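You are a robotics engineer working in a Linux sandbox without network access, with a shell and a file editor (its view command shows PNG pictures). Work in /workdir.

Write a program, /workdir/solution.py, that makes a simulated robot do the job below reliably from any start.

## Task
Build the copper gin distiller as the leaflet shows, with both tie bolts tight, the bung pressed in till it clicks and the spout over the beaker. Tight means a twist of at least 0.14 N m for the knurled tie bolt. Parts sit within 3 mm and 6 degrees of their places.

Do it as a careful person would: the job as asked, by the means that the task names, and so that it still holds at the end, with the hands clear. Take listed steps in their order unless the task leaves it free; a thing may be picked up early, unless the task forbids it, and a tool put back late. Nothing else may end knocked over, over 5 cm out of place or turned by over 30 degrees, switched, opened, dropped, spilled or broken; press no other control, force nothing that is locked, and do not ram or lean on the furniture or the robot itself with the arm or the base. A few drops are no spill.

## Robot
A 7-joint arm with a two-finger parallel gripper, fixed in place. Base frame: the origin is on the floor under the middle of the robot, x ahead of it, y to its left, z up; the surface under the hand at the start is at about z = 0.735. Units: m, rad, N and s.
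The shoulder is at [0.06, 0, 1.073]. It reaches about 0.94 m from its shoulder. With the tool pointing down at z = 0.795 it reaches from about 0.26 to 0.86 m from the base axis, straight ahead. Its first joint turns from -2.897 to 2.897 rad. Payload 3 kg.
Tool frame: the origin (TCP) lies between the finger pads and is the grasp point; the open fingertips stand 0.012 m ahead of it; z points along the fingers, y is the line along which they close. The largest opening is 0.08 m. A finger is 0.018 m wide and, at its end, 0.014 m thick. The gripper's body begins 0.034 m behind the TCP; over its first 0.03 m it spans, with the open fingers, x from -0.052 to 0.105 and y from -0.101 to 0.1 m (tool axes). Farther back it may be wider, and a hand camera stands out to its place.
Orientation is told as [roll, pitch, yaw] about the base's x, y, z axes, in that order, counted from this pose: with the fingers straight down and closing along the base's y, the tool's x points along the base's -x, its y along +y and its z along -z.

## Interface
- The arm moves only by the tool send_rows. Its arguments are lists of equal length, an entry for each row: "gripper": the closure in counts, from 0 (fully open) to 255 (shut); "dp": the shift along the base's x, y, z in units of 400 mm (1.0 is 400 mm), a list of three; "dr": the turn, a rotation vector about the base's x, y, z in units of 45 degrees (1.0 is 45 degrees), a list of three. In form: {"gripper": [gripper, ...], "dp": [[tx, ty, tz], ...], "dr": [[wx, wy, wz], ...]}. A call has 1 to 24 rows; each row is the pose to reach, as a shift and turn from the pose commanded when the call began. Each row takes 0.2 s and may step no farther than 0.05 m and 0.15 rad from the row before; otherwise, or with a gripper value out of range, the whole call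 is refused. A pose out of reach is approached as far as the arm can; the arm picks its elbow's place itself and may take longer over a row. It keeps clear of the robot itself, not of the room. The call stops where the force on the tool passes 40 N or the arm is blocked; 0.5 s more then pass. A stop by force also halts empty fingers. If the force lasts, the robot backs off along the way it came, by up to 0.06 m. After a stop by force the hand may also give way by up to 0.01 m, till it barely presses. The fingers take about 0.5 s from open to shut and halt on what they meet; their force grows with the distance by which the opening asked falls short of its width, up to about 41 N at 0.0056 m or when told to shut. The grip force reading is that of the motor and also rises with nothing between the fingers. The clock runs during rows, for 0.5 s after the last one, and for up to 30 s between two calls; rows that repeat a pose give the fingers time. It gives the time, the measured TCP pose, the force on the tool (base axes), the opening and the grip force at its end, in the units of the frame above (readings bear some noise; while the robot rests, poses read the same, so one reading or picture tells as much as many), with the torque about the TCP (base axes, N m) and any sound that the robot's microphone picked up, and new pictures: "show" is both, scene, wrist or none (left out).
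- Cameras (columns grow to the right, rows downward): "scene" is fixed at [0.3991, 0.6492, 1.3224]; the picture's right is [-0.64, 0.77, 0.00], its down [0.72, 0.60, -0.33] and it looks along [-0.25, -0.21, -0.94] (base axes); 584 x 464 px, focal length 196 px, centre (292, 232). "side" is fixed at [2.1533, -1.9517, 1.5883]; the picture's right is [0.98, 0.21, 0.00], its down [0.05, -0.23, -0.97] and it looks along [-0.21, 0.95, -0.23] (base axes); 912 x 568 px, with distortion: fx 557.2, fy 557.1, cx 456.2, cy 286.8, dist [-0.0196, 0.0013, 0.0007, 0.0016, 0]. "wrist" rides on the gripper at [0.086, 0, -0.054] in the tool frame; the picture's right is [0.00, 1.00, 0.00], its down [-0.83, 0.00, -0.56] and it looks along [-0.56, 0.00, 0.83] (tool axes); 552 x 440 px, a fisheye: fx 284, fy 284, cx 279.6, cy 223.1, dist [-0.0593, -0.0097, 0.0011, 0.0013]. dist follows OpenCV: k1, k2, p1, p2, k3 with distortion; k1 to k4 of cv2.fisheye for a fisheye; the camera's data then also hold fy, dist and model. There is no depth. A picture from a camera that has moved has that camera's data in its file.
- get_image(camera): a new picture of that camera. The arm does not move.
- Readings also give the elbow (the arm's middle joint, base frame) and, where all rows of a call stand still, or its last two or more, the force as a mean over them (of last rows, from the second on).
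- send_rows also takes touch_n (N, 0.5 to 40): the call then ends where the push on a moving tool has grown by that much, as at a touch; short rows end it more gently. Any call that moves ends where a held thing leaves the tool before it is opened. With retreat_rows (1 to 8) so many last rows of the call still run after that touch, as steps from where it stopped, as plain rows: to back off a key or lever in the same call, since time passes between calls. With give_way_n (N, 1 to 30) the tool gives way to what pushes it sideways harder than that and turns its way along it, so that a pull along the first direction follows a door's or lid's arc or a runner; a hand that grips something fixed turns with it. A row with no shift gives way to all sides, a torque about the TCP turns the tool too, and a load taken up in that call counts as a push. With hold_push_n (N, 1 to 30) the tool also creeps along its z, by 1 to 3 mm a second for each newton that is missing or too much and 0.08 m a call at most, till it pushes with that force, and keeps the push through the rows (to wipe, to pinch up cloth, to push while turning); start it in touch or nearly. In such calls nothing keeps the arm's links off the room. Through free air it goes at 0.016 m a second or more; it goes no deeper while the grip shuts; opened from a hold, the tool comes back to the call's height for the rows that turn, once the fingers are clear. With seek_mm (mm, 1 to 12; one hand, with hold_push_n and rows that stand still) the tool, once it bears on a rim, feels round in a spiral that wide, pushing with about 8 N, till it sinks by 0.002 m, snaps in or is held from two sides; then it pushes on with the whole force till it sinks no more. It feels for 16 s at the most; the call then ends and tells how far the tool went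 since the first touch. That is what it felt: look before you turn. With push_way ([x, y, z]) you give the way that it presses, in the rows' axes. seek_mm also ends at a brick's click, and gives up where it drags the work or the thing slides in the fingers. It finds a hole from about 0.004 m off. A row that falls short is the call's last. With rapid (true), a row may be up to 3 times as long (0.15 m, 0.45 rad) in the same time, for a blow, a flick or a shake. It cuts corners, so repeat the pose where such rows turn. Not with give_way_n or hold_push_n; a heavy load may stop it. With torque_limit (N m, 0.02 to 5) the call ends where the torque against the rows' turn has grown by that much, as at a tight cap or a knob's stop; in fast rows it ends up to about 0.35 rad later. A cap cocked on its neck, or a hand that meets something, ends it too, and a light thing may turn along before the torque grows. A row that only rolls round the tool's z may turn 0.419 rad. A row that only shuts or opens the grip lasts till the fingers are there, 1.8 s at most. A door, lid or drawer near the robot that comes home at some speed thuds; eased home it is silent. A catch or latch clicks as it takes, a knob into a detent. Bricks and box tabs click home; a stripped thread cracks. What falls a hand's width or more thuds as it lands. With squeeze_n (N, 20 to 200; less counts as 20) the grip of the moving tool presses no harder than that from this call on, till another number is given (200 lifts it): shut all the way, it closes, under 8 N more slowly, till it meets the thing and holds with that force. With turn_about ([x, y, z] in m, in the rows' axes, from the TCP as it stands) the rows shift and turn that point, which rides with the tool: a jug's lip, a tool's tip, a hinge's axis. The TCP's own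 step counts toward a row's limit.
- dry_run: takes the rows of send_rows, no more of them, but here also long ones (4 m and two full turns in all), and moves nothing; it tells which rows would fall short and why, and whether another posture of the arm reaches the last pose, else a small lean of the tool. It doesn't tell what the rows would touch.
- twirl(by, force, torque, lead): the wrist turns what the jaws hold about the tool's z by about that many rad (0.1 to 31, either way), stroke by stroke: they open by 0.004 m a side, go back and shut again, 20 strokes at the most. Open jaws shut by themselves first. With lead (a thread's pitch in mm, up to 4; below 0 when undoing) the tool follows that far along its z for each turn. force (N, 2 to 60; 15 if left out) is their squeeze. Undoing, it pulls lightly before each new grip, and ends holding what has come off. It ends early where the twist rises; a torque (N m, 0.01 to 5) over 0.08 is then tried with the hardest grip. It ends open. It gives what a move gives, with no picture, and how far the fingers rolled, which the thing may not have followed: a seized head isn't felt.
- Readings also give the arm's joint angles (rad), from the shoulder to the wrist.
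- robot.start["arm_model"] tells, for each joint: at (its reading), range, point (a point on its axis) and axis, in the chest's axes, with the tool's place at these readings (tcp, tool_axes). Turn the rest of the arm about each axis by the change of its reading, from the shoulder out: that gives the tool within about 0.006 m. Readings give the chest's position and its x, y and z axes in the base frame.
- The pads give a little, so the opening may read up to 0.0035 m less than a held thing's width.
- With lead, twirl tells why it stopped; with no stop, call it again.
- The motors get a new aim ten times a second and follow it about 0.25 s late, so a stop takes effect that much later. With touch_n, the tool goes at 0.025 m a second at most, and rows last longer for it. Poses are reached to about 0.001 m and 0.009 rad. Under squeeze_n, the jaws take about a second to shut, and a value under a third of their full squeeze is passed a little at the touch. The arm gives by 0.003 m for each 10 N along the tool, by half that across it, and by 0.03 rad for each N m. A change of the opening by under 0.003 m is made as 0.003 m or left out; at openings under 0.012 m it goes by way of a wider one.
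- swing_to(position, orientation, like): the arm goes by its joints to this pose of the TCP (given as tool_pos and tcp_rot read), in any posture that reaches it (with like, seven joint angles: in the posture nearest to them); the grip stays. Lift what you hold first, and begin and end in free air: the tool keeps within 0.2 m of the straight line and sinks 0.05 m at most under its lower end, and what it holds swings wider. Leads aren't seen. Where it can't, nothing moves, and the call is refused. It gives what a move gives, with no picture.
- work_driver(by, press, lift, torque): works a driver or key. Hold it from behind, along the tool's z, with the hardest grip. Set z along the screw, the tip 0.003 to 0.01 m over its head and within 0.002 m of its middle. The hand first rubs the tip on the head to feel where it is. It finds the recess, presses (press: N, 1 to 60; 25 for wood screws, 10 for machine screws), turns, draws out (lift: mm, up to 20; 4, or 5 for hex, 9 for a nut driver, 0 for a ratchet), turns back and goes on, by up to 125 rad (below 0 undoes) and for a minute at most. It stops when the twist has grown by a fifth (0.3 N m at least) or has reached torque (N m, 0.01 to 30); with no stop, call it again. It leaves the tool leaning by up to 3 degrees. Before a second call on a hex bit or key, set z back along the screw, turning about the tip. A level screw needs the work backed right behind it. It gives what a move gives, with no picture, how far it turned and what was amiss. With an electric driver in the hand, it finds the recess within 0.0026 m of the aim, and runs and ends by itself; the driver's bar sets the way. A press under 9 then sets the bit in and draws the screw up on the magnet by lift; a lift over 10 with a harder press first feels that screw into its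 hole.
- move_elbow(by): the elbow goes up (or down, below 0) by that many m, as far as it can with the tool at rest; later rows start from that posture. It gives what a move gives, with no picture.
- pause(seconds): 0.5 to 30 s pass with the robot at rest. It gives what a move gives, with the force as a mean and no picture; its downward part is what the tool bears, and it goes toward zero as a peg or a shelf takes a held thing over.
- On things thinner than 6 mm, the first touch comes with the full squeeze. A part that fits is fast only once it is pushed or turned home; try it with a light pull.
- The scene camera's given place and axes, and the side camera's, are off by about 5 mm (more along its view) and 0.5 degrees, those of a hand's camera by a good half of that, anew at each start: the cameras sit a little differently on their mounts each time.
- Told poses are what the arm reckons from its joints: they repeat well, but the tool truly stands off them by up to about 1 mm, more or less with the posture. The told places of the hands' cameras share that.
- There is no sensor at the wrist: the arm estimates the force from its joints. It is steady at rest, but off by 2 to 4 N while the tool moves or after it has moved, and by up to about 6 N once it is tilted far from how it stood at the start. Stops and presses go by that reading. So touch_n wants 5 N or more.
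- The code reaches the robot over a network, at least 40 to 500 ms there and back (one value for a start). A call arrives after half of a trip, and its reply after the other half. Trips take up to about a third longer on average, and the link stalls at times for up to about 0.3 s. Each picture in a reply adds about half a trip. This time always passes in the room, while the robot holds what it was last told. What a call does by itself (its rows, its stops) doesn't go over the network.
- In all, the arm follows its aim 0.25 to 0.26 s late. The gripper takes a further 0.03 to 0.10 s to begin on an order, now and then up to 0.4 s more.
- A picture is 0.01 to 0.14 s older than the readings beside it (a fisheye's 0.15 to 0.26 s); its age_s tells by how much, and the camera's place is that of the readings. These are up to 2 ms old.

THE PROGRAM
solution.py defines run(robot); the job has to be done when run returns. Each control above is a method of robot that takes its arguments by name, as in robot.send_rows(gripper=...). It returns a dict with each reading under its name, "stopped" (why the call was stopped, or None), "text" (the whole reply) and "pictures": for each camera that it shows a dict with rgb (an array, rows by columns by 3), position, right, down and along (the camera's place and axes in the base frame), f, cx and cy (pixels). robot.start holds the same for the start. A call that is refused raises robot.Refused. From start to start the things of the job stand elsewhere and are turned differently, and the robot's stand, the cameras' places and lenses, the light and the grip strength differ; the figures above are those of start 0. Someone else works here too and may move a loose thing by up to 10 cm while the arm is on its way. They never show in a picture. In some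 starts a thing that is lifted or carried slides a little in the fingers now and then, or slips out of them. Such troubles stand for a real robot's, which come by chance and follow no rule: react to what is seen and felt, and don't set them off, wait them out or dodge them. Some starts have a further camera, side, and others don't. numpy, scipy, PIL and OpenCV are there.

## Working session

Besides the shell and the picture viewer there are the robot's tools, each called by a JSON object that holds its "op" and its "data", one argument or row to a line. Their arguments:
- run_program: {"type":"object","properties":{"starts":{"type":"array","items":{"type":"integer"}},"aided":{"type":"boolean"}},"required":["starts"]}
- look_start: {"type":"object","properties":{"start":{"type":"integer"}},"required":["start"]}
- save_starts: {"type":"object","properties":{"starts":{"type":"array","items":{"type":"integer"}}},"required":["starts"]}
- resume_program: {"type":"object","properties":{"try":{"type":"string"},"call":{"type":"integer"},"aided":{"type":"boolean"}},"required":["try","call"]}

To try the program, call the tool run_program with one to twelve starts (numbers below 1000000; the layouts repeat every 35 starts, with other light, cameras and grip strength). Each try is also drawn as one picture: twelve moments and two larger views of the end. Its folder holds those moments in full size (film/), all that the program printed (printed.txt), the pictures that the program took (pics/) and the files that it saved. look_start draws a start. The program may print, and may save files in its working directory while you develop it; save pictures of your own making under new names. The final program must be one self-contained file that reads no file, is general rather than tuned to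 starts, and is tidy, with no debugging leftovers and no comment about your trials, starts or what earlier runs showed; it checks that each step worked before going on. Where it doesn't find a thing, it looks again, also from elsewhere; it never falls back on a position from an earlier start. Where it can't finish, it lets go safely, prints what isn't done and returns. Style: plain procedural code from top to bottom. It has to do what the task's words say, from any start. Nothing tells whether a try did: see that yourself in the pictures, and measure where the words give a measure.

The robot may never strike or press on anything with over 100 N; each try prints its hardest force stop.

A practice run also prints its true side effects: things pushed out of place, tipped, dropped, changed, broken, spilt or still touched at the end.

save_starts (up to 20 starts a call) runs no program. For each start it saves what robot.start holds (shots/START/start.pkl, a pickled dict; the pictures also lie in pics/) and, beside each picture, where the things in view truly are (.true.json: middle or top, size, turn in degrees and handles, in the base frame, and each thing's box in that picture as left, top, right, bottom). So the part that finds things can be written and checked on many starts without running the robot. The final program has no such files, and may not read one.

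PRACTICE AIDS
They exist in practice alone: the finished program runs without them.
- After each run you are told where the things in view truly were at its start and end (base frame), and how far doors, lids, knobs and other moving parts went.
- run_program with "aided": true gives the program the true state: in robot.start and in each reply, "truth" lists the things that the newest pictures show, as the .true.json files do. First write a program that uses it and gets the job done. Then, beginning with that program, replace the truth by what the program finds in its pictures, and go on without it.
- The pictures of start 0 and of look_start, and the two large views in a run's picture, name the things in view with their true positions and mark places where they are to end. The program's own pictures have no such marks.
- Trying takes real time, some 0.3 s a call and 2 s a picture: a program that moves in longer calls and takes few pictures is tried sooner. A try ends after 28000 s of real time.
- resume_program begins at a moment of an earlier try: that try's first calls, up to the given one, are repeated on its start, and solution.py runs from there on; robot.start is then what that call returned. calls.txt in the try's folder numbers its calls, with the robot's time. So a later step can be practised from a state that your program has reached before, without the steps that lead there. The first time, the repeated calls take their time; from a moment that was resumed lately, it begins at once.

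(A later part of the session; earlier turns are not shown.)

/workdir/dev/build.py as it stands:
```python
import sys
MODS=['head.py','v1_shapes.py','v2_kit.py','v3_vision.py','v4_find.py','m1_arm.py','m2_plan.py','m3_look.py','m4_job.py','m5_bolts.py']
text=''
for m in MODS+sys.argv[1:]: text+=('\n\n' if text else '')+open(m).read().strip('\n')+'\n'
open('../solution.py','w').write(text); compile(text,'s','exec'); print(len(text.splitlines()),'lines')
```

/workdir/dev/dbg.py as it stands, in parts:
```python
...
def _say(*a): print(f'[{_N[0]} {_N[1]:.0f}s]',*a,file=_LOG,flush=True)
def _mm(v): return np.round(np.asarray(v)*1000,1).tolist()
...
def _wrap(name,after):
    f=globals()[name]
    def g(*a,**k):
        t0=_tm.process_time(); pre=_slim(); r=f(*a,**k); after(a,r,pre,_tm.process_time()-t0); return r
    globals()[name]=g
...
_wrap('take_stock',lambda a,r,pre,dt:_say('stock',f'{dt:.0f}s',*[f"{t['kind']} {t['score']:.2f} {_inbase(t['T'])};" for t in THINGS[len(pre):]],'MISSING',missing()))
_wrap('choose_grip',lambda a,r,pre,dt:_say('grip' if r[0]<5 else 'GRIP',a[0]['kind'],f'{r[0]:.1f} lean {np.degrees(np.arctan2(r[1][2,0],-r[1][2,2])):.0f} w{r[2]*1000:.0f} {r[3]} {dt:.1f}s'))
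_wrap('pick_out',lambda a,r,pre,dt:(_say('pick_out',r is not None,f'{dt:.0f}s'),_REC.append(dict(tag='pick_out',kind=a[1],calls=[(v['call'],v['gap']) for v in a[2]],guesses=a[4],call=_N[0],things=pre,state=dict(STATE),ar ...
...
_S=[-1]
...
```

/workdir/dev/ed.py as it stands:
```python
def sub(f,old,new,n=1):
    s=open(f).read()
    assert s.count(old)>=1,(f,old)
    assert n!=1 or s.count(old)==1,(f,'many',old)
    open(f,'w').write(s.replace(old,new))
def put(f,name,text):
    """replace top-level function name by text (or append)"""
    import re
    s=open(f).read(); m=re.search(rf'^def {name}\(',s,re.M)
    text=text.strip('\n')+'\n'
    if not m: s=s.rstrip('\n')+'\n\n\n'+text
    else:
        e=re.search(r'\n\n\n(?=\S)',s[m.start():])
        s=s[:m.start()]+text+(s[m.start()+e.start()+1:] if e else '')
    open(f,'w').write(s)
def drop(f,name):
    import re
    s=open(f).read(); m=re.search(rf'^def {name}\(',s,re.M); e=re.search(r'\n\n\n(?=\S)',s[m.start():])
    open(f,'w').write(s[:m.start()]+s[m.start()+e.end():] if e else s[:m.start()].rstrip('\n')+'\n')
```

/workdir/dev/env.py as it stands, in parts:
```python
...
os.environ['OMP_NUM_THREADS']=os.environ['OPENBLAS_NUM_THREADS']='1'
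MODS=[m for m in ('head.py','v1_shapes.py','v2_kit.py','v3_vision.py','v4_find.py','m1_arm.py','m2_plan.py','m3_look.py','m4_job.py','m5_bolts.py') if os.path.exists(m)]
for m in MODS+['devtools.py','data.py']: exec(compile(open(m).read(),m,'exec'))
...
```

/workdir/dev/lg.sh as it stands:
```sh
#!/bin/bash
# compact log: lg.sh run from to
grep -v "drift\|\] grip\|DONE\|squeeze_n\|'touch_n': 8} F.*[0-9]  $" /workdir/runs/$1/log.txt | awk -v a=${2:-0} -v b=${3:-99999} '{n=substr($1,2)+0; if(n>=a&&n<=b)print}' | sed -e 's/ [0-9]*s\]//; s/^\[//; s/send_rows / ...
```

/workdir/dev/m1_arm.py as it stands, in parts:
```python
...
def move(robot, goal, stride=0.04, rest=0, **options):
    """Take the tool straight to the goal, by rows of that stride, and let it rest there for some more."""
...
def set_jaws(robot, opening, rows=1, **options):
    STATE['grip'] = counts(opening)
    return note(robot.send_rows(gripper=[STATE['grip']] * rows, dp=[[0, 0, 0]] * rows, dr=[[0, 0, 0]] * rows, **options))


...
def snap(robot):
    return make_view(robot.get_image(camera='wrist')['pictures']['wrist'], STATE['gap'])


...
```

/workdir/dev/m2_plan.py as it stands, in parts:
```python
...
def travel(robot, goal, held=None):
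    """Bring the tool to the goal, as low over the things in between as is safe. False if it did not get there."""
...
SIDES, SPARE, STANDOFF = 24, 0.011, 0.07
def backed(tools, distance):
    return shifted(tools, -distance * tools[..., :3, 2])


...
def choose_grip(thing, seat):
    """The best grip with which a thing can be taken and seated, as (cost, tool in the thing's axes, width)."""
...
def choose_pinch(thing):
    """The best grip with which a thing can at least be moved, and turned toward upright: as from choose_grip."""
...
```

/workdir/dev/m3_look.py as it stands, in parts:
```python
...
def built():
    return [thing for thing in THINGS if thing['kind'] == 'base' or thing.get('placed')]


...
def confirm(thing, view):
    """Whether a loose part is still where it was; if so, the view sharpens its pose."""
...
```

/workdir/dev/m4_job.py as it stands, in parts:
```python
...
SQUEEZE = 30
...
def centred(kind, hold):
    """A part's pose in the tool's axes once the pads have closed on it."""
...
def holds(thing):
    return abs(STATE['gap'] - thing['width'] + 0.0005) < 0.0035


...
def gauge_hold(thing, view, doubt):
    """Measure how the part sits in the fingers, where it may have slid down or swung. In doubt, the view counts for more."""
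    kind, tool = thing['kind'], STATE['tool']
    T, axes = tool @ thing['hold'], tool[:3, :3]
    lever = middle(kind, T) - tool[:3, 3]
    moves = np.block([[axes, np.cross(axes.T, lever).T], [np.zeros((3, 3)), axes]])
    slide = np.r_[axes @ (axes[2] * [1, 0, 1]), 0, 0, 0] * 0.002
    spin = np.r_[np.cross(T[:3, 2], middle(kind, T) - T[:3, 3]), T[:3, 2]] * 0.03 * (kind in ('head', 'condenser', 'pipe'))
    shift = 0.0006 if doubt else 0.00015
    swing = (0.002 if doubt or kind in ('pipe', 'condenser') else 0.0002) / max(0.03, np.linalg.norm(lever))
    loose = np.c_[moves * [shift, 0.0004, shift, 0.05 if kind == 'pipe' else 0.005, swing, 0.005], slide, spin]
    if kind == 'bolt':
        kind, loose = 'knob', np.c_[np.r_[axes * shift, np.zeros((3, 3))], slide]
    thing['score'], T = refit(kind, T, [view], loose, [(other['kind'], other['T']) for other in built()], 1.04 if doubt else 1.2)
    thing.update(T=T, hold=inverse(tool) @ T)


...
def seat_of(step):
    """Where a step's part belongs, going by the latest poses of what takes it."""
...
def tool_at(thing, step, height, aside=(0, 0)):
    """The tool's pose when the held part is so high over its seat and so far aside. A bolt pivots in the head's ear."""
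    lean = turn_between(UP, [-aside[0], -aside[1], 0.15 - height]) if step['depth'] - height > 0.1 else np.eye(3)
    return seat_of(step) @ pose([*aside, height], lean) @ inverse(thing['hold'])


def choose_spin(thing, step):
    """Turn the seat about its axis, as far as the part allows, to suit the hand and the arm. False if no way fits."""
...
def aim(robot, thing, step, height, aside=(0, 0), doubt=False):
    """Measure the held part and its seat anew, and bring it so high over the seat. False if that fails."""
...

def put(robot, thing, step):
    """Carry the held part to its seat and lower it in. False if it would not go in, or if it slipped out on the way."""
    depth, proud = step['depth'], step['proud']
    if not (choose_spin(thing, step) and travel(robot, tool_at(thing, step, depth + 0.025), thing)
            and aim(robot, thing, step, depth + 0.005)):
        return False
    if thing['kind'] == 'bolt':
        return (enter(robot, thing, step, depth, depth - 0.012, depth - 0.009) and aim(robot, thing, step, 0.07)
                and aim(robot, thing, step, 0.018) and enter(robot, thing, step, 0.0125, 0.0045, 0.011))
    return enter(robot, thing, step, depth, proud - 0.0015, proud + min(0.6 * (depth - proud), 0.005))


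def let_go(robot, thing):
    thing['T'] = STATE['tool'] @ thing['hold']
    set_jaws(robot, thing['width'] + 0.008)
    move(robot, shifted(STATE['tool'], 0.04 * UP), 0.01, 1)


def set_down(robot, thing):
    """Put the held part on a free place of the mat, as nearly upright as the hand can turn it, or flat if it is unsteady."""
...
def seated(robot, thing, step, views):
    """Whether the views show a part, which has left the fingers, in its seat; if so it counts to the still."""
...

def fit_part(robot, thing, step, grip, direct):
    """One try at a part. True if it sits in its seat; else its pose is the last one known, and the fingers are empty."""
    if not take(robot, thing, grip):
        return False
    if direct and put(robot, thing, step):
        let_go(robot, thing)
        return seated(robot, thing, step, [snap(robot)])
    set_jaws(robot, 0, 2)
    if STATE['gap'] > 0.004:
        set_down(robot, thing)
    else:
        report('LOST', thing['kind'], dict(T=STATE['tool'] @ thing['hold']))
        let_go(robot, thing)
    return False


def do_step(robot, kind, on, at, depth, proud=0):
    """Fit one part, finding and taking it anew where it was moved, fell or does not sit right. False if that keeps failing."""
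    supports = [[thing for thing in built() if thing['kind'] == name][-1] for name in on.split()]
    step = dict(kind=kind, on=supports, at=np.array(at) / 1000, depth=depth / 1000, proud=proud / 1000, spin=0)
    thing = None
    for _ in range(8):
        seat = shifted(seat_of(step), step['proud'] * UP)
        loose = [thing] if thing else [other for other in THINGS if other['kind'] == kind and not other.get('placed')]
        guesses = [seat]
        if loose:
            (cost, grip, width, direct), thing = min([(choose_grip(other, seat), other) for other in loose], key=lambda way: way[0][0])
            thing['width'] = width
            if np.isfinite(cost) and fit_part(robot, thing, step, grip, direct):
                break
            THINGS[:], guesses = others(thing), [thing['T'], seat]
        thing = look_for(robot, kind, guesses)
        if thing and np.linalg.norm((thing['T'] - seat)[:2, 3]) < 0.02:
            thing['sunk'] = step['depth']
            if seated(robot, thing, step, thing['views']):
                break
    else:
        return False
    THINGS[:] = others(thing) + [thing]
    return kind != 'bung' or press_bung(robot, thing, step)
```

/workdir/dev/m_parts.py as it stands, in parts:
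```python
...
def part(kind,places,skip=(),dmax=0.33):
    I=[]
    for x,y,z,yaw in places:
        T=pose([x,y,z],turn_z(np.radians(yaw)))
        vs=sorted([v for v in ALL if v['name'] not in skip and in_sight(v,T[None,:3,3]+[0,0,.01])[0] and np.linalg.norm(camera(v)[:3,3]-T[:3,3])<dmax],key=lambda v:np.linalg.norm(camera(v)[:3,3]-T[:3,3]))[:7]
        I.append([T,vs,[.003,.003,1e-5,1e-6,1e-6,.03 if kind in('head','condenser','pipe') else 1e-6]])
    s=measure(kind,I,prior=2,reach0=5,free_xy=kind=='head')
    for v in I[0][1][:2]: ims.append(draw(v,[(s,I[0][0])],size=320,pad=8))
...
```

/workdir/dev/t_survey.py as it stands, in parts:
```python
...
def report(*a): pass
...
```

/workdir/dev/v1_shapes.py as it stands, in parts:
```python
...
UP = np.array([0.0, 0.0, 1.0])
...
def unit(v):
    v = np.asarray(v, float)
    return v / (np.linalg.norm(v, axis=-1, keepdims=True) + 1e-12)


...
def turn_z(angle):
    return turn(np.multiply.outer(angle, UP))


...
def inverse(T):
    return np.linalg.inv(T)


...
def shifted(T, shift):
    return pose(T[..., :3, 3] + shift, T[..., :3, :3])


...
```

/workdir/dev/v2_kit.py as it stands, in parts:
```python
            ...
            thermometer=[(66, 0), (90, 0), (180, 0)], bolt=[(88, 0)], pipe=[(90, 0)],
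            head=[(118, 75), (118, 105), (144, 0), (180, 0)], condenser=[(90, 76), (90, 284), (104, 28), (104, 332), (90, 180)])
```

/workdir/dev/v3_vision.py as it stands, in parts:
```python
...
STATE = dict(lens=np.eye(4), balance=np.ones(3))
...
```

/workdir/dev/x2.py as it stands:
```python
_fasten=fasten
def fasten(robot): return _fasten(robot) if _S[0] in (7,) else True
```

```bash
cd /workdir/dev; cat > tmp.py <<'EOF'
from ed import *
sub('v2_kit.py',"(104, 332), (90, 180)])","(104, 332), (90, 120), (90, 240)])")
sub('v2_kit.py',"head=[(118, 75), (118, 105), (144, 0), (180, 0)], condenser","head=[(119, 73), (119, 110), (144, 0), (180, 0)],\n            condenser")
put('m4_job.py','take','''
def take(robot, thing, grip, direct):
    """Pick a part up, to seat it directly or only to move it; False if it is no longer there or the fingers missed it."""
    opening = thing['width'] + SPARE
    set_jaws(robot, opening)
    if not travel(robot, backed(thing['T'] @ grip, STANDOFF)) or not confirm(thing, snap(robot)):
        return False
    move(robot, backed(thing['T'] @ grip, 0.03), 0.02)
    blocked = move(robot, thing['T'] @ grip, 0.005, 1, touch_n=8)['stopped']
    if not blocked and confirm(thing, snap(robot)):
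        if np.linalg.norm((thing['T'] @ grip - STATE['tool'])[:3, 3]) > 0.0008:
            move(robot, thing['T'] @ grip, 0.002, 1, touch_n=8)
        thing['hold'] = inverse(STATE['tool']) @ thing['T']
        set_jaws(robot, 0, 2, squeeze_n=SQUEEZE)
        if direct:
            thing['hold'] = centred(thing['kind'], thing['hold'])
        else:
            thing['width'] = max(STATE['gap'], 0.006)
        lift = 0.025 * UP
        if thing['T'][2, 2] > 0.97:
            lift = thing['T'][:3, 2] * (thing.get('sunk', 0.05 if thing['kind'] == 'bolt' else 0.015) + 0.01)
        if holds(thing) and not move(robot, shifted(STATE['tool'], lift), 0.008)['stopped']:
            return True
        set_jaws(robot, opening)
    move(robot, backed(STATE['tool'], STANDOFF), 0.02)
    return False
''')
put('m4_job.py','enter','''
def enter(robot, thing, step, mouth, enough, floor, bears=True):
    """Lower the held part from just over a hole's mouth toward the floor (heights over its seat), trying again in
    widening rings round it till the part gets low enough and, if it should, bears on something there."""
    rings = [turn_z(np.radians([0, 180, 60, 240, 120, 300]) + 0.5 * k)[:, :2, 0] * 0.0015 * (k + 1) for k in range(2)]
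    for tries, aside in enumerate(np.vstack([np.zeros((2, 2)), *rings])):
        if not aim(robot, thing, step, mouth + 0.002, aside, doubt=tries % 6 == 1):
            return False
        touched = move(robot, tool_at(thing, step, floor, aside), 0.0015, touch_n=6)['stopped']
        short = (STATE['tool'] @ thing['hold'] - seat_of(step))[2, 3]
        report(thing['kind'], 'short', short, bool(touched))
        if short < enough and (touched or not bears) or not holds(thing):
            return holds(thing)
        move(robot, shifted(STATE['tool'], (mouth + 0.004 - short) * UP), 0.004, 1)
    return False
''')
put('m4_job.py','put','''
def put(robot, thing, step):
    """Carry the held part to its seat and lower it in. False if it would not go in, or if it slipped out on the way."""
    kind, depth, proud = thing['kind'], step['depth'], step['proud']
    if not (choose_spin(thing, step) and travel(robot, tool_at(thing, step, depth + 0.025), thing)
            and aim(robot, thing, step, depth + 0.005)):
        return False
    if kind == 'bolt':
        home = (enter(robot, thing, step, depth, depth - 0.009, depth - 0.012, False) and aim(robot, thing, step, 0.07)
                and aim(robot, thing, step, 0.018) and enter(robot, thing, step, 0.0125, 0.011, 0.0025))
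    elif kind == 'basket':
        home = enter(robot, thing, step, depth, proud + 0.005, proud - 0.0015, False)
    else:
        home = enter(robot, thing, step, depth, proud + min(0.6 * (depth - proud), 0.005), proud - 0.006)
    if not home and holds(thing):
        move(robot, tool_at(thing, step, depth + 0.025), 0.008, touch_n=10)
    return home
''')
put('m4_job.py','fit_part','''
def fit_part(robot, thing, step, grip, direct):
    """One try at a part. True if it sits in its seat; else its pose is the last one known, and the fingers are empty."""
    if not take(robot, thing, grip, direct):
        step['misses'] += 1
        return False
    step['misses'] = 0
    if direct and put(robot, thing, step):
        let_go(robot, thing)
        return seated(robot, thing, step, [snap(robot)])
    set_jaws(robot, 0, 2)
    if STATE['gap'] > 0.002:
        set_down(robot, thing)
    else:
        report('LOST', thing['kind'], dict(T=STATE['tool'] @ thing['hold']))
        let_go(robot, thing)
    return False
''')
sub('m4_job.py',"proud=proud / 1000, spin=0)","proud=proud / 1000, spin=0, misses=0)")
sub('m4_job.py',"""            (cost, grip, width, direct), thing = min([(choose_grip(other, seat), other) for other in loose], key=lambda way: way[0][0])
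            thing['width'] = width
""","""            (cost, grip, width), thing = min([(choose_grip(other, seat), other) for other in loose], key=lambda way: way[0][0])
            direct = np.isfinite(cost) and step['misses'] % 3 < 2
            if not direct:
                cost, grip, width = choose_pinch(thing)
            thing['width'] = width
""")
sub('m4_job.py',"for _ in range(8):","for _ in range(10):")
sub('m4_job.py',"loose = np.c_[moves * [shift, 0.0004, shift, 0.05 if kind == 'pipe' else 0.005, swing, 0.005], slide, spin]",
"roll = (0.1 if doubt else 0.03) if kind == 'pipe' else 0.005\n    loose = np.c_[moves * [shift, 0.0004, shift, roll, swing, 0.005], slide, spin]")
sub('dbg.py',"""w{r[2]*1000:.0f} {r[3]} {dt:.1f}s'))""","""w{r[2]*1000:.0f} {dt:.1f}s'))
_wrap('choose_pinch',lambda a,r,pre,dt:_say('PINCH',a[0]['kind'],f'{r[0]:.1f} w{r[2]*1000:.0f} {dt:.1f}s',r[1] is not None and _mm(r[1][:3,3]),r[1] is not None and round(np.degrees(np.arccos(-(a[0]['T']@r[1])[2,2]*.9999)))))""")
EOF
python tmp.py; (python t_survey.py 019_start1 019_start2 019_start3 019_start21 019_start0 019_start6 > a.txt 2>&1 &); ls ../runs | grep 019 | tr '\n' ' '; python t_survey.py 019_start7 019_start8 019_start9 019_start10 019_start11 019_start13; sleep 10; cat a.txt
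```

```text
019_start0 019_start1 019_start10 019_start11 019_start13 019_start2 019_start21 019_start3 019_start6 019_start7 019_start8 019_start9 7 miss []  margins {}
8 miss []  margins {}
9 miss []  margins {}
10 miss []  cap e2.5 t43/29 s0.36; margins {}
11 miss []  margins {'bask': 0.07}
13 miss []  margins {}
1 miss []  margins {}
2 miss []  margins {}
3 miss []  margins {}
21 miss []  cap e2.6 t0/180 s0.43; margins {}
0 miss []  cap e2.4 t6/27 s0.43; margins {}
6 miss []  margins {}
```

```bash
cd /workdir/dev; grep -n "def " m2_plan.py m3_look.py m4_job.py | awk -F'def ' '{printf "%s; ", $2}' | cut -c1-1500; python build.py dbg.py x2.py
```

```text
thin(points, cell):; cloud(things):; others(*left_out):; box_distance(boxes, tools, points):; corners(boxes):; hand_room(tools, opening, points):; arm_room(q, tree):; path_room(q, held=None):; perches(T):; travel(robot, goal, held=None):; backed(tools, distance):; grip_on(tips, lean, yaw):; strain(tools, clear_of, openings, points):; clear_of_itself(kind, grips, widths, spare):; ways_to_take(thing, points):; choose_grip(thing, seat):; nips(thing):; choose_pinch(thing):; add(kind, T, **notes):; built():; look_from(robot, goals, dislike=0):; look_at(robot, point, distance, yaw, lean):; bearing_of(point):; sweep(robot, flip=0):; survey(robot):; missing():; stand_up(kind, T, views):; screens_for(thing):; overlap(kind, T):; merit(kind, score, T):; upended(kind, T):; take_stock(views):; accept(score, T):; confirm(thing, view):; inspect(robot, thing):; pick_out(robot, kind, views, spots, guesses):; look_for(robot, kind, guesses):; centred(kind, hold):; holds(thing):; take(robot, thing, grip, direct):; gauge_hold(thing, view, doubt):; gauge_still(view, supports, held=None):; screens(thing):; seat_of(step):; tool_at(thing,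 step, height, aside=(0, 0)):; choose_spin(thing, step):; aim(robot, thing, step, height, aside=(0, 0), doubt=False):; enter(robot, thing, step, mouth, enough, floor, bears=True):; put(robot, thing, step):; let_go(robot, thing):; set_down(robot, thing):; offset(kind, T, seat):; seated(robot, thing, step, views):; press_bung(robot, bung, step):; fit_part(robot, thing,
1597 lines
```

```bash
cd /workdir/dev; cat > x3.py <<'EOF'
_DROPS={1:['thermometer','bolt','pipe'],2:['bung','condenser','bolt'],3:['cap','head','pipe'],21:['plate','condenser'],10:['glass','chamber','basket','bolt'],11:['beaker','head','condenser','pipe']}
_put=put
def put(robot,thing,step):
    todo=_DROPS.get(_S[0],[])
    if thing['kind'] in todo:
        todo.remove(thing['kind']); a=np.random.default_rng(_N[0]).uniform(0,6.28)
        move(robot,shifted(STATE['tool'],0.05*UP)); move(robot,shifted(STATE['tool'],unit((built()[0]['T']-STATE['tool'])[:3,3]*[1,1,0])*0.04+[0.02*np.cos(a),0.02*np.sin(a),0.01]))
        _say('TEST DROP',thing['kind']); set_jaws(robot,thing['width']+0.01,3)
        move(robot,shifted(STATE['tool'],0.06*UP)); return False
    return _put(robot,thing,step)
def fasten(robot): return True
EOF
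python build.py dbg.py x3.py
```

```text
1606 lines
```

{"op": "run_program", "data": {
  "starts": [1,2,3,21,10,11],
  "aided": true
}}

```text
start 1: the program ran to its end; ended at 2210 s after 1090 calls; force stops 4, the hardest at 62 N; side effects: none; picture: runs/020_start1/film.png
truly, at the start (base frame, m): bubble plate middle [0.551, 0.532, 0.747], turned -125.0 degrees; bubble cap middle [0.161, 0.636, 0.752], turned -15.0 degrees; sight glass middle [0.151, 0.79, 0.758], turned 115.0 degrees; bubble plate middle [0.236, 0.568, 0.763], turned -45.0 degrees; bubble cap middle [0.159, 0.531, 0.752], turned 93.0 degrees; sight glass middle [0.122, 0.681, 0.758], turned -45.0 degrees; bubble plate middle [0.369, 0.293, 0.756], turned 64.0 degrees; bubble cap middle [0.115, 0.561, 0.752], turned -45.0 degrees; sight glass middle [0.059, 0.617, 0.758], turned -45.0 degrees; botanical chamber middle [0.568, 0.363, 0.764], turned -45.0 degrees; botanical basket middle [0.292, 0.405, 0.757], turned -133.0 degrees; distiller head middle [0.59, 0.23, 0.766], turned -145.0 degrees; condenser middle [0.669, 0.124, 0.831], turned -85.0 degrees; swan neck pipe middle [0.504, 0.2, 0.773], turned -45.0 degrees; dial thermometer middle [0.784, 0.148, 0.753], turned 105.0 degrees; receiving beaker middle [0.325, 0.232, 0.771], turned 43.0 degrees
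truly, at the end (base frame, m): bubble plate middle [0.551, 0.532, 0.747], turned -125.0 degrees; bubble cap middle [0.161, 0.636, 0.752], turned -15.0 degrees; sight glass middle [0.151, 0.79, 0.758], turned 115.0 degrees; bubble plate middle [0.236, 0.568, 0.763], turned -45.0 degrees; bubble cap middle [0.159, 0.531, 0.752], turned 93.0 degrees; sight glass middle [0.122, 0.681, 0.758], turned -45.0 degrees; bubble plate middle [0.369, 0.293, 0.756], turned 64.0 degrees; bubble cap middle [0.115, 0.561, 0.752], turned -45.0 degrees; sight glass middle [0.059, 0.617, 0.758], turned -45.0 degrees; botanical chamber middle [0.568, 0.363, 0.764], turned -45.0 degrees; botanical basket middle [0.292, 0.405, 0.757], turned -133.0 degrees; distiller head middle [0.59, 0.23, 0.766], turned -145.0 degrees; condenser middle [0.669, 0.124, 0.831], turned -85.0 degrees; swan neck pipe middle [0.504, 0.2, 0.773], turned -45.0 degrees; dial thermometer middle [0.737, 0.139, 0.744], turned 99.0 degrees; receiving beaker middle [0.428, 0.379, 0.785], turned -142.0 degrees
Not done: thermometer, bung, plate, cap, glass, plate, cap, glass, plate, cap, glass, chamber, basket, head, bolt, bolt, condenser, pipe.

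start 2: the program ran to its end; ended at 1152 s after 565 calls; force stops 0; side effects: none; picture: runs/020_start2/film.png
truly, at the start (base frame, m): bubble plate middle [0.232, 0.564, 0.757], turned -54.0 degrees; bubble cap middle [0.115, 0.571, 0.752], turned 14.0 degrees; sight glass middle [0.034, 0.731, 0.755], turned 117.0 degrees; bubble plate middle [-0.024, 0.475, 0.753], turned -75.0 degrees; bubble cap middle [0.141, 0.617, 0.752], turned 47.0 degrees; sight glass middle [0.113, 0.679, 0.758], turned 10.0 degrees; bubble plate middle [0.155, 0.444, 0.76], turned -45.0 degrees; bubble cap middle [0.08, 0.525, 0.752], turned -45.0 degrees; sight glass middle [0.023, 0.582, 0.758], turned -45.0 degrees; botanical chamber middle [0.499, 0.28, 0.764], turned 68.0 degrees; botanical basket middle [0.281, 0.267, 0.757], turned -90.0 degrees; distiller head middle [0.575, 0.243, 0.766], turned -45.0 degrees; condenser middle [0.576, 0.054, 0.831], turned 148.0 degrees; swan neck pipe middle [0.469, 0.165, 0.773], turned -45.0 degrees; dial thermometer middle [0.387, 0.101, 0.762], turned -36.0 degrees; receiving beaker middle [0.3, 0.17, 0.771], turned 168.0 degrees
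truly, at the end (base frame, m): bubble plate middle [0.232, 0.564, 0.757], turned -54.0 degrees; bubble cap middle [0.115, 0.571, 0.752], turned 14.0 degrees; sight glass middle [0.034, 0.731, 0.755], turned 117.0 degrees; bubble plate middle [-0.024, 0.475, 0.753], turned -75.0 degrees; bubble cap middle [0.141, 0.617, 0.752], turned 47.0 degrees; sight glass middle [0.113, 0.679, 0.758], turned 10.0 degrees; bubble plate middle [0.155, 0.444, 0.76], turned -45.0 degrees; bubble cap middle [0.08, 0.525, 0.752], turned -45.0 degrees; sight glass middle [0.023, 0.582, 0.758], turned -45.0 degrees; botanical chamber middle [0.499, 0.28, 0.764], turned 68.0 degrees; botanical basket middle [0.281, 0.267, 0.757], turned -90.0 degrees; distiller head middle [0.575, 0.243, 0.766], turned -45.0 degrees; condenser middle [0.576, 0.054, 0.831], turned 148.0 degrees; swan neck pipe middle [0.469, 0.165, 0.773], turned -45.0 degrees; dial thermometer middle [0.267, 0.375, 0.762], turned -103.0 degrees; receiving beaker middle [0.393, 0.343, 0.785], turned -6.0 degrees
Not done: thermometer, bung, plate, cap, glass, plate, cap, glass, plate, cap, glass, chamber, basket, head, bolt, bolt, condenser, pipe.

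start 3: the program ran to its end; ended at 1213 s after 694 calls; force stops 0; side effects: none; picture: runs/020_start3/film.png
truly, at the start (base frame, m): bubble plate middle [0.608, 0.385, 0.763], turned -90.0 degrees; bubble cap middle [0.521, 0.457, 0.752], turned -35.0 degrees; sight glass middle [0.556, 0.638, 0.756], turned -122.0 degrees; bubble plate middle [0.518, 0.385, 0.763], turned -90.0 degrees; bubble cap middle [0.591, 0.566, 0.752], turned -149.0 degrees; sight glass middle [0.52, 0.525, 0.758], turned -176.0 degrees; bubble plate middle [0.318, 0.526, 0.753], turned 37.0 degrees; bubble cap middle [0.428, 0.465, 0.752], turned -90.0 degrees; sight glass middle [0.428, 0.545, 0.758], turned -90.0 degrees; botanical chamber middle [0.69, -0.029, 0.755], turned 97.0 degrees; botanical basket middle [0.424, 0.209, 0.757], turned -10.0 degrees; distiller head middle [0.554, -0.153, 0.766], turned -169.0 degrees; condenser middle [0.43, -0.228, 0.831], turned -150.0 degrees; swan neck pipe middle [0.448, -0.065, 0.773], turned -90.0 degrees; dial thermometer middle [0.568, -0.304, 0.753], turned 60.0 degrees; receiving beaker middle [0.44, 0.041, 0.771], turned -84.0 degrees
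truly, at the end (base frame, m): bubble plate middle [0.572, 0.241, 0.84], turned -72.0 degrees; bubble cap middle [0.573, 0.241, 0.849], turned -68.0 degrees; sight glass middle [0.573, 0.241, 0.917], turned -170.0 degrees; bubble plate middle [0.573, 0.241, 0.873], turned -120.0 degrees; bubble cap middle [0.573, 0.241, 0.882], turned -130.0 degrees; sight glass middle [0.573, 0.241, 0.851], turned 103.0 degrees; bubble plate middle [0.574, 0.241, 0.906], turned 26.0 degrees; bubble cap middle [0.573, 0.241, 0.915], turned -130.0 degrees; sight glass middle [0.573, 0.241, 0.884], turned -91.0 degrees; botanical chamber middle [0.573, 0.24, 0.947], turned 158.0 degrees; botanical basket middle [0.573, 0.24, 0.947], turned 51.0 degrees; distiller head middle [0.572, 0.241, 0.985], turned -90.0 degrees; condenser middle [0.56, 0.116, 0.92], turned -89.0 degrees; swan neck pipe middle [0.571, 0.178, 1.022], turned -90.0 degrees; dial thermometer middle [0.546, 0.281, 0.84], turned 159.0 degrees; receiving beaker middle [0.52, 0.116, 0.785], turned 46.0 degrees
The still is built.

start 21: the program ran to its end; ended at 1575 s after 877 calls; force stops 0; side effects: none; picture: runs/020_start21/film.png
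truly, at the start (base frame, m): bubble plate middle [0.646, -0.184, 0.76], turned -38.0 degrees; bubble cap middle [0.729, 0.08, 0.752], turned -39.0 degrees; sight glass middle [0.759, -0.023, 0.758], turned 124.0 degrees; bubble plate middle [0.315, -0.199, 0.756], turned 9.0 degrees; bubble cap middle [0.832, 0.041, 0.743], turned 131.0 degrees; sight glass middle [0.614, -0.051, 0.758], turned 20.0 degrees; bubble plate middle [0.397, -0.01, 0.756], turned -169.0 degrees; bubble cap middle [0.561, 0.026, 0.752], turned -135.0 degrees; sight glass middle [0.617, 0.083, 0.758], turned -135.0 degrees; botanical chamber middle [0.468, -0.474, 0.755], turned 58.0 degrees; botanical basket middle [0.303, -0.359, 0.757], turned -135.0 degrees; distiller head middle [0.083, -0.584, 0.757], turned 23.0 degrees; condenser middle [0.079, -0.421, 0.831], turned -119.0 degrees; swan neck pipe middle [0.2, -0.363, 0.773], turned -135.0 degrees; dial thermometer middle [0.124, -0.356, 0.762], turned -167.0 degrees; receiving beaker middle [0.228, -0.229, 0.771], turned -122.0 degrees
truly, at the end (base frame, m): bubble plate middle [0.504, -0.236, 0.84], turned -153.0 degrees; bubble cap middle [0.504, -0.238, 0.882], turned -85.0 degrees; sight glass middle [0.504, -0.237, 0.851], turned 39.0 degrees; bubble plate middle [0.506, -0.237, 0.906], turned 24.0 degrees; bubble cap middle [0.694, -0.002, 0.752], turned 176.0 degrees; sight glass middle [0.614, -0.051, 0.758], turned 20.0 degrees; bubble plate middle [0.505, -0.237, 0.873], turned 166.0 degrees; bubble cap middle [0.504, -0.237, 0.849], turned -159.0 degrees; sight glass middle [0.505, -0.237, 0.884], turned 161.0 degrees; botanical chamber middle [0.468, -0.474, 0.755], turned 58.0 degrees; botanical basket middle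 [0.303, -0.359, 0.757], turned -135.0 degrees; distiller head middle [0.083, -0.584, 0.757], turned 23.0 degrees; condenser middle [0.079, -0.421, 0.831], turned -119.0 degrees; swan neck pipe middle [0.2, -0.363, 0.773], turned -135.0 degrees; dial thermometer middle [0.514, -0.188, 0.84], turned -92.0 degrees; receiving beaker middle [0.378, -0.288, 0.785], turned 66.0 degrees
Not done: cap, glass, chamber, basket, head, bolt, bolt, condenser, pipe.

start 10: the program ran to its end; ended at 3121 s after 1620 calls; force stops 0; side effects: none; picture: runs/020_start10/film.png
truly, at the start (base frame, m): bubble plate middle [0.722, 0.361, 0.76], turned -134.0 degrees; bubble cap middle [0.66, 0.591, 0.747], turned 36.0 degrees; sight glass middle [0.594, 0.417, 0.758], turned 11.0 degrees; bubble plate middle [0.439, 0.457, 0.756], turned 60.0 degrees; bubble cap middle [0.506, 0.551, 0.752], turned -61.0 degrees; sight glass middle [0.695, 0.503, 0.758], turned -77.0 degrees; bubble plate middle [0.549, 0.336, 0.762], turned 176.0 degrees; bubble cap middle [0.528, 0.415, 0.752], turned -90.0 degrees; sight glass middle [0.528, 0.495, 0.758], turned -90.0 degrees; botanical chamber middle [0.708, -0.045, 0.764], turned -90.0 degrees; botanical basket middle [0.448, 0.255, 0.757], turned -125.0 degrees; distiller head middle [0.678, -0.135, 0.766], turned -90.0 degrees; condenser middle [0.583, -0.277, 0.831], turned 84.0 degrees; swan neck pipe middle [0.548, -0.115, 0.773], turned -90.0 degrees; dial thermometer middle [0.463, -0.236, 0.762], turned -16.0 degrees; receiving beaker middle [0.541, 0.135, 0.771], turned -38.0 degrees
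truly, at the end (base frame, m): bubble plate middle [0.674, 0.191, 0.873], turned -155.0 degrees; bubble cap middle [0.675, 0.191, 0.915], turned 44.0 degrees; sight glass middle [0.674, 0.191, 0.884], turned -29.0 degrees; bubble plate middle [0.674, 0.19, 0.84], turned -20.0 degrees; bubble cap middle [0.674, 0.19, 0.849], turned -81.0 degrees; sight glass middle [0.675, 0.191, 0.917], turned -97.0 degrees; bubble plate middle [0.675, 0.191, 0.906], turned 167.0 degrees; bubble cap middle [0.675, 0.19, 0.882], turned -90.0 degrees; sight glass middle [0.674, 0.19, 0.851], turned -140.0 degrees; botanical chamber middle [0.674, 0.191, 0.947], turned -90.0 degrees; botanical basket middle [0.515, 0.306, 0.766], turned 138.0 degrees; distiller head middle [0.678, -0.135, 0.766], turned -90.0 degrees; condenser middle [0.583, -0.277, 0.831], turned 84.0 degrees; swan neck pipe middle [0.548, -0.115, 0.773], turned -90.0 degrees; dial thermometer middle [0.647, 0.23, 0.84], turned 15.0 degrees; receiving beaker middle [0.622, 0.065, 0.785], turned -48.0 degrees
Not done: basket, head, bolt, bolt, condenser, pipe.

start 11: the program ran to its end; ended at 1184 s after 709 calls; force stops 0; side effects: none; picture: runs/020_start11/film.png
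truly, at the start (base frame, m): bubble plate middle [0.342, 0.671, 0.754], turned 53.0 degrees; bubble cap middle [0.081, 0.73, 0.752], turned 127.0 degrees; sight glass middle [0.149, 0.776, 0.758], turned 164.0 degrees; bubble plate middle [0.062, 0.482, 0.756], turned 4.0 degrees; bubble cap middle [0.165, 0.585, 0.752], turned -46.0 degrees; sight glass middle [0.122, 0.681, 0.758], turned -45.0 degrees; bubble plate middle [0.182, 0.412, 0.76], turned 41.0 degrees; bubble cap middle [0.115, 0.561, 0.752], turned -45.0 degrees; sight glass middle [0.059, 0.617, 0.758], turned -45.0 degrees; botanical chamber middle [0.699, 0.348, 0.755], turned 123.0 degrees; botanical basket middle [0.411, 0.283, 0.757], turned -27.0 degrees; distiller head middle [0.61, 0.278, 0.766], turned -45.0 degrees; condenser middle [0.541, 0.058, 0.831], turned -137.0 degrees; swan neck pipe middle [0.504, 0.2, 0.773], turned -45.0 degrees; dial thermometer middle [0.471, 0.172, 0.762], turned 89.0 degrees; receiving beaker middle [0.265, 0.433, 0.771], turned -152.0 degrees
truly, at the end (base frame, m): bubble plate middle [0.377, 0.504, 0.906], turned 51.0 degrees; bubble cap middle [0.377, 0.505, 0.849], turned 73.0 degrees; sight glass middle [0.377, 0.505, 0.851], turned 49.0 degrees; bubble plate middle [0.377, 0.505, 0.84], turned -61.0 degrees; bubble cap middle [0.376, 0.505, 0.882], turned -91.0 degrees; sight glass middle [0.377, 0.505, 0.884], turned -80.0 degrees; bubble plate middle [0.377, 0.505, 0.873], turned 55.0 degrees; bubble cap middle [0.378, 0.505, 0.915], turned -90.0 degrees; sight glass middle [0.377, 0.505, 0.917], turned -79.0 degrees; botanical chamber middle [0.376, 0.505, 0.947], turned -162.0 degrees; botanical basket middle [0.377, 0.506, 0.947],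 turned 27.0 degrees; distiller head middle [0.377, 0.504, 0.985], turned -45.0 degrees; condenser middle [0.457, 0.409, 0.92], turned -47.0 degrees; swan neck pipe middle [0.422, 0.461, 1.022], turned -44.0 degrees; dial thermometer middle [0.33, 0.514, 0.84], turned 114.0 degrees; receiving beaker middle [0.431, 0.38, 0.785], turned -165.0 degrees
The still is built.
```

```bash
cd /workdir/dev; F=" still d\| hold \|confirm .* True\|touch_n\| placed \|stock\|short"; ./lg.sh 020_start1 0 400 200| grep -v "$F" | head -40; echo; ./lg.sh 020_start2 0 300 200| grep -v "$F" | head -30
```

```text
0 start 1
76 inspect cap 0.7107 [-225.0,-145.0,-0.3] tilt 0.5 0.3307 [-222.3,-143.8,15.9] tilt 169.9
90 inspect cap 0.7306 [-245.9,-59.2,-0.0] tilt 0.2 0.3741 [-244.2,-60.3,14.7] tilt 170.1
104 inspect cap 0.6857 [-172.8,-135.0,-0.0] tilt 0.6 0.3245 [-172.2,-133.9,14.8] tilt 175.4
126 GRIP thermometer inf lean 170 w30 0.2s
126 PINCH thermometer 3.5 w30 0.8s [0.8,-2.0,31.1] 40
141 {} F [-2.2,0.4,-2.3] gap 0.0288 stopped in row 4: the force on the tool passed its limit at 45 N (the readings are from after the stop)
141 travel False 0.6s
141 set down thermometer 3.623 0.0 [534.8,21.4,91.1] tilt 4.7
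156 found thermometer 0.4116 [500.9,-16.2,-6.0] tilt 65.3 0.241 [527.7,-58.6,5.8] tilt 87.7 0.233 [545.0,-95.9,5.7] tilt 90.2 0.2311 [526.0,-59.1,4.5] tilt 84.9
170 inspect thermometer 0.3998 [500.7,-16.1,-5.3] tilt 66.4 0.2272 [533.1,-0.9,14.1] tilt 104.4
170 pick_out True 16s
170 GRIP thermometer inf lean 170 w30 0.3s
170 PINCH thermometer inf w30 0.0s [0.2,4.0,27.3] 40
183 found thermometer 0.3585 [501.5,-16.6,-6.2] tilt 65.1 0.3572 [500.9,-16.3,-5.9] tilt 65.4 0.2459 [468.2,57.8,15.0] tilt 90.9 0.244 [520.2,72.9,-4.7] tilt 69.1
197 inspect thermometer 0.4077 [500.4,-15.9,-5.9] tilt 66.0 0.2521 [533.3,-0.2,13.7] tilt 103.1
197 pick_out True 16s
197 GRIP thermometer inf lean 170 w30 0.2s
197 PINCH thermometer inf w30 0.0s [-0.1,-0.2,27.3] 40
210 found thermometer 0.3615 [501.5,-16.5,-6.5] tilt 65.3 0.3538 [501.1,-16.2,-6.4] tilt 65.5 0.2418 [532.5,72.5,-4.4] tilt 68.3 0.235 [525.0,72.0,-3.4] tilt 71.2
224 inspect thermometer 0.3931 [500.4,-16.0,-5.9] tilt 65.8 0.1844 [530.1,0.8,25.5] tilt 130.7
224 pick_out True 16s
224 GRIP thermometer inf lean 170 w30 0.2s
224 PINCH thermometer inf w30 0.0s [0.2,4.1,27.3] 40
237 found thermometer 0.3734 [501.1,-16.2,-6.3] tilt 65.3 0.366 [500.9,-16.1,-6.2] tilt 65.3 0.248 [524.0,72.3,-5.3] tilt 67.7 0.244 [534.8,71.5,-4.3] tilt 67.6
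251 inspect thermometer 0.3791 [500.1,-15.8,-6.1] tilt 66.3 0.2421 [533.9,1.5,12.3] tilt 100.8
255 {} F [-2.1,-4.0,1.1] gap 0.0368 stopped in row 8: the force on the tool passed its limit at 57 N (the readings are from after the stop)
255 travel False 0.3s
256 {} F [-5.7,-2.1,2.0] gap 0.0368 stopped in row 3: the force on the tool passed its limit at 61 N (the readings are from after the stop)
256 travel False 0.3s
257 {} F [-2.0,-0.7,-0.1] gap 0.0368 stopped in row 3: the force on the tool passed its limit at 62 N (the readings are from after the stop)
257 travel False 0.3s
262 inspect thermometer 0.225 [523.2,77.5,15.7] tilt 107.6 0.1246 [520.0,107.2,17.7] tilt 109.3
279 inspect thermometer 0.2219 [465.5,60.3,11.3] tilt 97.5 0.1542 [461.3,87.3,14.2] tilt 86.6
279 pick_out False 22s
305 found thermometer 0.3446 [-152.2,-243.3,3.3] tilt 86.7 0.3438 [-162.7,-243.3,3.6] tilt 86.1 0.3298 [-173.5,-243.4,4.0] tilt 85.5 0.309 [-93.3,-242.6,6.1] tilt 91.8
318 inspect thermometer 0.1922 [-157.5,-250.4,13.3] tilt 101.7 0.2303 [-157.0,-287.8,4.1] tilt 85.5
331 inspect thermometer 0.1742 [-166.1,-252.5,7.8] tilt 92.5 0.2105 [-176.6,-288.4,4.6] tilt 87.0
343 inspect thermometer 0.1937 [-91.7,-249.3,11.7] tilt 100.0 0.1572 [-98.8,-287.8,3.9] tilt 86.8
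343 pick_out False 112s

0 start 2
77 inspect cap 0.7327 [-225.1,-145.0,0.1] tilt 0.4 0.361 [-224.0,-143.6,14.8] tilt 173.9
91 inspect cap 0.7613 [-233.1,-88.1,0.4] tilt 0.8 0.3461 [-231.6,-86.6,15.0] tilt 173.4
105 inspect cap 0.755 [-247.3,-36.9,0.0] tilt 0.3 0.3747 [-249.1,-38.0,15.6] tilt 174.0
138 confirm thermometer False 0.08 d [0.0,0.0,0.0] [292.3,-228.7,-0.1] tilt 0.0
151 found thermometer 0.587 [238.5,-214.4,36.1] tilt 178.2 0.2965 [362.5,-283.0,7.2] tilt 93.0 0.2944 [212.8,-206.9,-0.1] tilt 62.0 0.2875 [402.4,-282.4,8.4] tilt 89.9
164 inspect thermometer 0.4518 [239.2,-214.5,36.7] tilt 179.3 0.1263 [255.0,-224.8,1.7] tilt 47.5
164 pick_out True 15s
164 GRIP thermometer inf lean 170 w30 0.2s
164 PINCH thermometer 8.2 w30 0.5s [0.0,-0.1,21.9] 1
179 set down thermometer 7.5802 0.0 [183.5,-154.1,39.7] tilt 149.4
194 found thermometer 0.4711 [195.6,-161.7,37.6] tilt 171.7 0.4676 [195.6,-161.7,37.7] tilt 171.6 0.2983 [42.0,-244.0,2.6] tilt 84.7 0.2962 [135.5,-243.7,2.3] tilt 83.4
207 inspect thermometer 0.5458 [194.6,-165.7,36.5] tilt 178.5 0.1861 [212.0,-178.2,1.5] tilt 48.6
207 pick_out True 16s
207 GRIP thermometer inf lean 170 w30 0.2s
207 PINCH thermometer 8.3 w30 0.9s [-0.2,-2.0,21.9] 1
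225 set down thermometer 7.4793 0.0135 [39.0,-136.9,45.8] tilt 121.2
242 found thermometer 0.4779 [69.1,-108.5,36.7] tilt 178.0 0.3946 [-131.4,-64.6,46.3] tilt 158.1 0.3258 [60.5,-119.1,15.9] tilt 92.1 0.3026 [-55.9,-164.8,-0.7] tilt 7.4
254 inspect thermometer 0.6264 [68.6,-108.8,36.8] tilt 178.2 0.1772 [72.6,-119.5,1.2] tilt 40.2
254 pick_out True 18s
254 GRIP thermometer inf lean 170 w30 0.2s
254 PINCH thermometer 10.5 w30 0.3s [-4.9,3.0,18.5] 20
272 set down thermometer 5.7756 0.0 [46.9,-137.7,38.0] tilt 139.1
288 found thermometer 0.4913 [52.9,-115.3,36.5] tilt 177.5 0.4493 [52.7,-117.9,37.8] tilt 173.8 0.3753 [-132.2,-63.9,46.2] tilt 158.7 0.3029 [-140.3,-58.4,7.4] tilt 14.9
```

```bash
cd /workdir/dev; F=" still d\| hold \|confirm .* True\|touch_n\| placed \|stock\|short\|pick_out True\|GRIP .* inf"; ./lg.sh 020_start21 120 9999 130| grep -v "$F" | sed 's/\(found [a-z]* [^t]*tilt [0-9.]*\).*/\1/' | head -34; echo; ./lg.sh 020_start10 120 1150 130| grep -v "$F" | sed 's/\(found [a-z]* [^t]*tilt [0-9.]*\).*/\1/'| head -48
```

```text
152 bung 0.0022 None
155 bung -0.0009 snap
167 TEST DROP plate
170 LOST plate [-89.5,30.7,149.0] tilt 12.1
186 found plate 0.6327 [-123.5,-5.1,0.3] tilt 1.6
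201 inspect plate 0.7141 [-123.5,-5.0,-0.5] tilt 0.2 0.3873 [-121.9,-5.1,22.9] tilt 173.0
431 set down cap 0.484 0.0 [-299.2,-124.4,3.4] tilt 3.3
448 found cap 0.4294 [-301.4,-125.1,16.7] tilt 177.5
461 inspect cap 0.6515 [-301.4,-125.2,16.0] tilt 178.8 0.5379 [-301.7,-125.3,2.8] tilt 3.6
461 PINCH cap 6.8 w22 0.6s [0.7,-0.3,-0.4] 20
478 set down cap 14.5906 0.0 [-300.9,-15.2,18.7] tilt 139.1
494 found cap 0.3682 [-293.6,-29.6,17.2] tilt 164.6
507 inspect cap 0.699 [-294.6,-29.8,16.0] tilt 179.0 0.5627 [-295.2,-28.8,3.2] tilt 10.0
507 PINCH cap 6.8 w22 0.8s [-0.5,0.5,-0.4] 20
525 set down cap 14.5973 0.0 [-301.5,-15.0,18.7] tilt 139.4
541 found cap 0.4119 [-298.7,-29.3,16.8] tilt 175.5
554 inspect cap 0.6672 [-298.5,-29.4,15.9] tilt 179.8 0.577 [-299.5,-29.3,2.9] tilt 8.7
554 PINCH cap 7.0 w22 0.7s [0.6,-0.2,-0.4] 20
572 set down cap 14.679 0.0 [-301.2,-15.2,18.4] tilt 140.3
588 found cap 0.3737 [-298.7,-27.9,16.6] tilt 177.3
601 inspect cap 0.6551 [-298.8,-27.8,16.0] tilt 177.7 0.5573 [-299.4,-27.2,3.6] tilt 10.1
601 PINCH cap 6.8 w22 0.8s [0.7,0.3,-0.4] 20
616 set down cap 14.7249 0.0 [-301.2,-15.3,18.2] tilt 140.6
632 found cap 0.3834 [-298.5,-31.0,3.3] tilt 8.7
645 inspect cap 0.5621 [-299.5,-30.4,2.6] tilt 8.4 0.6765 [-298.2,-30.5,16.1] tilt 177.9
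645 PINCH cap 6.7 w22 0.8s [-0.8,-0.0,-0.4] 20
662 set down cap 14.4611 0.0 [-301.4,-14.6,18.4] tilt 138.2
678 found cap 0.395 [-297.3,-29.8,16.4] tilt 175.6
691 inspect cap 0.6741 [-297.3,-29.7,16.0] tilt 179.3 0.5612 [-298.1,-29.5,2.4] tilt 8.1
691 PINCH cap 6.9 w22 0.8s [0.6,0.3,-0.4] 20
707 set down cap 14.6363 0.0 [-301.0,-14.7,18.2] tilt 139.5
723 found cap 0.4425 [-296.2,-28.3,16.5] tilt 175.5
736 inspect cap 0.7362 [-296.0,-28.4,16.0] tilt 178.3 0.5655 [-297.3,-28.4,2.6] tilt 9.4
736 PINCH cap 6.8 w22 0.7s [-0.7,0.3,-0.4] 20

146 bung -0.0009 snap
204 TEST DROP glass
207 LOST glass [-284.9,-139.0,145.4] tilt 0.0
222 found glass 0.6519 [-284.7,-139.0,0.5] tilt 0.4
235 inspect glass 0.7184 [-284.7,-139.1,0.6] tilt 0.3
367 found cap 0.5751 [-412.9,-2.3,-9.2] tilt 3.3
379 inspect cap 0.7106 [-413.0,-3.1,-9.2] tilt 0.5 0.4498 [-413.1,-2.7,5.0] tilt 174.0
437 {} F [-0.6,1.5,0.4] gap 0.0367 stopped in row 2: the held thing left the tool
438 TEST DROP chamber
441 LOST chamber [175.3,27.9,145.7] tilt 0.2
457 found chamber 0.617 [233.4,36.8,-1.4] tilt 0.6
471 inspect chamber 0.7546 [233.5,36.3,-0.9] tilt 0.3 0.6997 [233.2,35.6,42.7] tilt 177.2
508 TEST DROP basket
511 LOST basket [-73.1,-193.8,145.3] tilt 0.4
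526 found basket 0.5617 [-75.7,-201.1,0.3] tilt 0.5
541 inspect basket 0.638 [-75.4,-201.0,-0.2] tilt 0.4 0.5953 [-75.5,-201.1,26.2] tilt 179.5
555 {} F [-1.4,0.9,-0.8] gap 0.0231 {'heard': 'thud'} stopped in row 4: the held thing left the tool
555 travel False 0.5s
556 LOST basket [-75.1,-202.0,175.0] tilt 0.4
571 found basket 0.3823 [-189.1,-270.7,20.5] tilt 89.0
585 inspect basket 0.4196 [-187.2,-276.0,12.3] tilt 72.2 0.2935 [-173.6,-251.2,20.1] tilt 107.4
598 inspect basket 0.3927 [-224.6,-275.8,12.8] tilt 73.7 0.3177 [-219.2,-257.8,20.3] tilt 107.9
611 inspect basket 0.2971 [-262.8,-282.3,11.9] tilt 70.4 0.2653 [-266.9,-240.1,21.6] tilt 78.5
611 pick_out False 12s
638 found basket 0.4087 [-264.0,-270.8,21.3] tilt 87.8
652 inspect basket 0.3637 [-263.7,-276.1,12.8] tilt 73.6 0.2467 [-264.6,-240.8,20.5] tilt 79.3
666 inspect basket 0.385 [-225.5,-275.9,13.3] tilt 73.4 0.2772 [-217.9,-257.5,19.6] tilt 107.0
681 inspect basket 0.3438 [382.3,-275.7,11.1] tilt 69.9 0.2214 [381.9,-242.7,13.1] tilt 84.5
681 pick_out False 38s
696 found basket 0.4022 [77.3,104.5,16.5] tilt 100.3
710 inspect basket 0.3766 [72.1,110.6,12.8] tilt 87.3 0.2064 [68.7,83.3,33.0] tilt 104.0
725 inspect basket 0.4088 [85.3,108.6,27.6] tilt 76.5 0.2509 [85.3,83.2,32.9] tilt 103.5
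740 inspect basket 0.3879 [105.7,108.1,29.8] tilt 84.9 0.2264 [107.8,81.3,33.6] tilt 99.1
740 pick_out False 15s
764 found basket 0.3703 [386.6,-270.3,20.3] tilt 86.6
778 inspect basket 0.3619 [389.1,-275.8,10.4] tilt 70.1 0.2166 [384.4,-242.7,11.9] tilt 83.7
793 inspect basket 0.403 [-241.7,-276.0,13.7] tilt 74.2 0.2667 [-229.0,-240.0,21.6] tilt 78.0
810 inspect basket 0.3847 [417.1,-275.5,10.9] tilt 70.8 0.2743 [412.3,-228.7,24.1] tilt 99.6
810 pick_out False 32s
825 found basket 0.3966 [97.4,105.2,17.8] tilt 105.5
839 inspect basket 0.3221 [100.3,108.8,12.9] tilt 90.4 0.2567 [101.2,83.5,22.4] tilt 98.9
854 inspect basket 0.4007 [117.6,107.4,30.8] tilt 81.6 0.2402 [117.7,81.9,34.5] tilt 98.2
868 inspect basket 0.2103 [-112.6,-154.1,33.8] tilt 162.0 0.2201 [-115.1,-154.6,8.4] tilt 22.1
868 pick_out False 14s
894 found basket 0.3644 [403.4,-270.1,21.2] tilt 87.0
908 inspect basket 0.3722 [401.3,-275.8,10.1] tilt 70.1 0.1851 [398.1,-243.5,17.4] tilt 88.0
921 inspect basket 0.3545 [383.9,-275.9,10.6] tilt 70.2 0.2111 [382.9,-242.6,12.0] tilt 83.6
933 inspect basket 0.3621 [443.7,-282.1,12.6] tilt 73.5 0.1291 [443.5,-241.1,19.4] tilt 81.8
```

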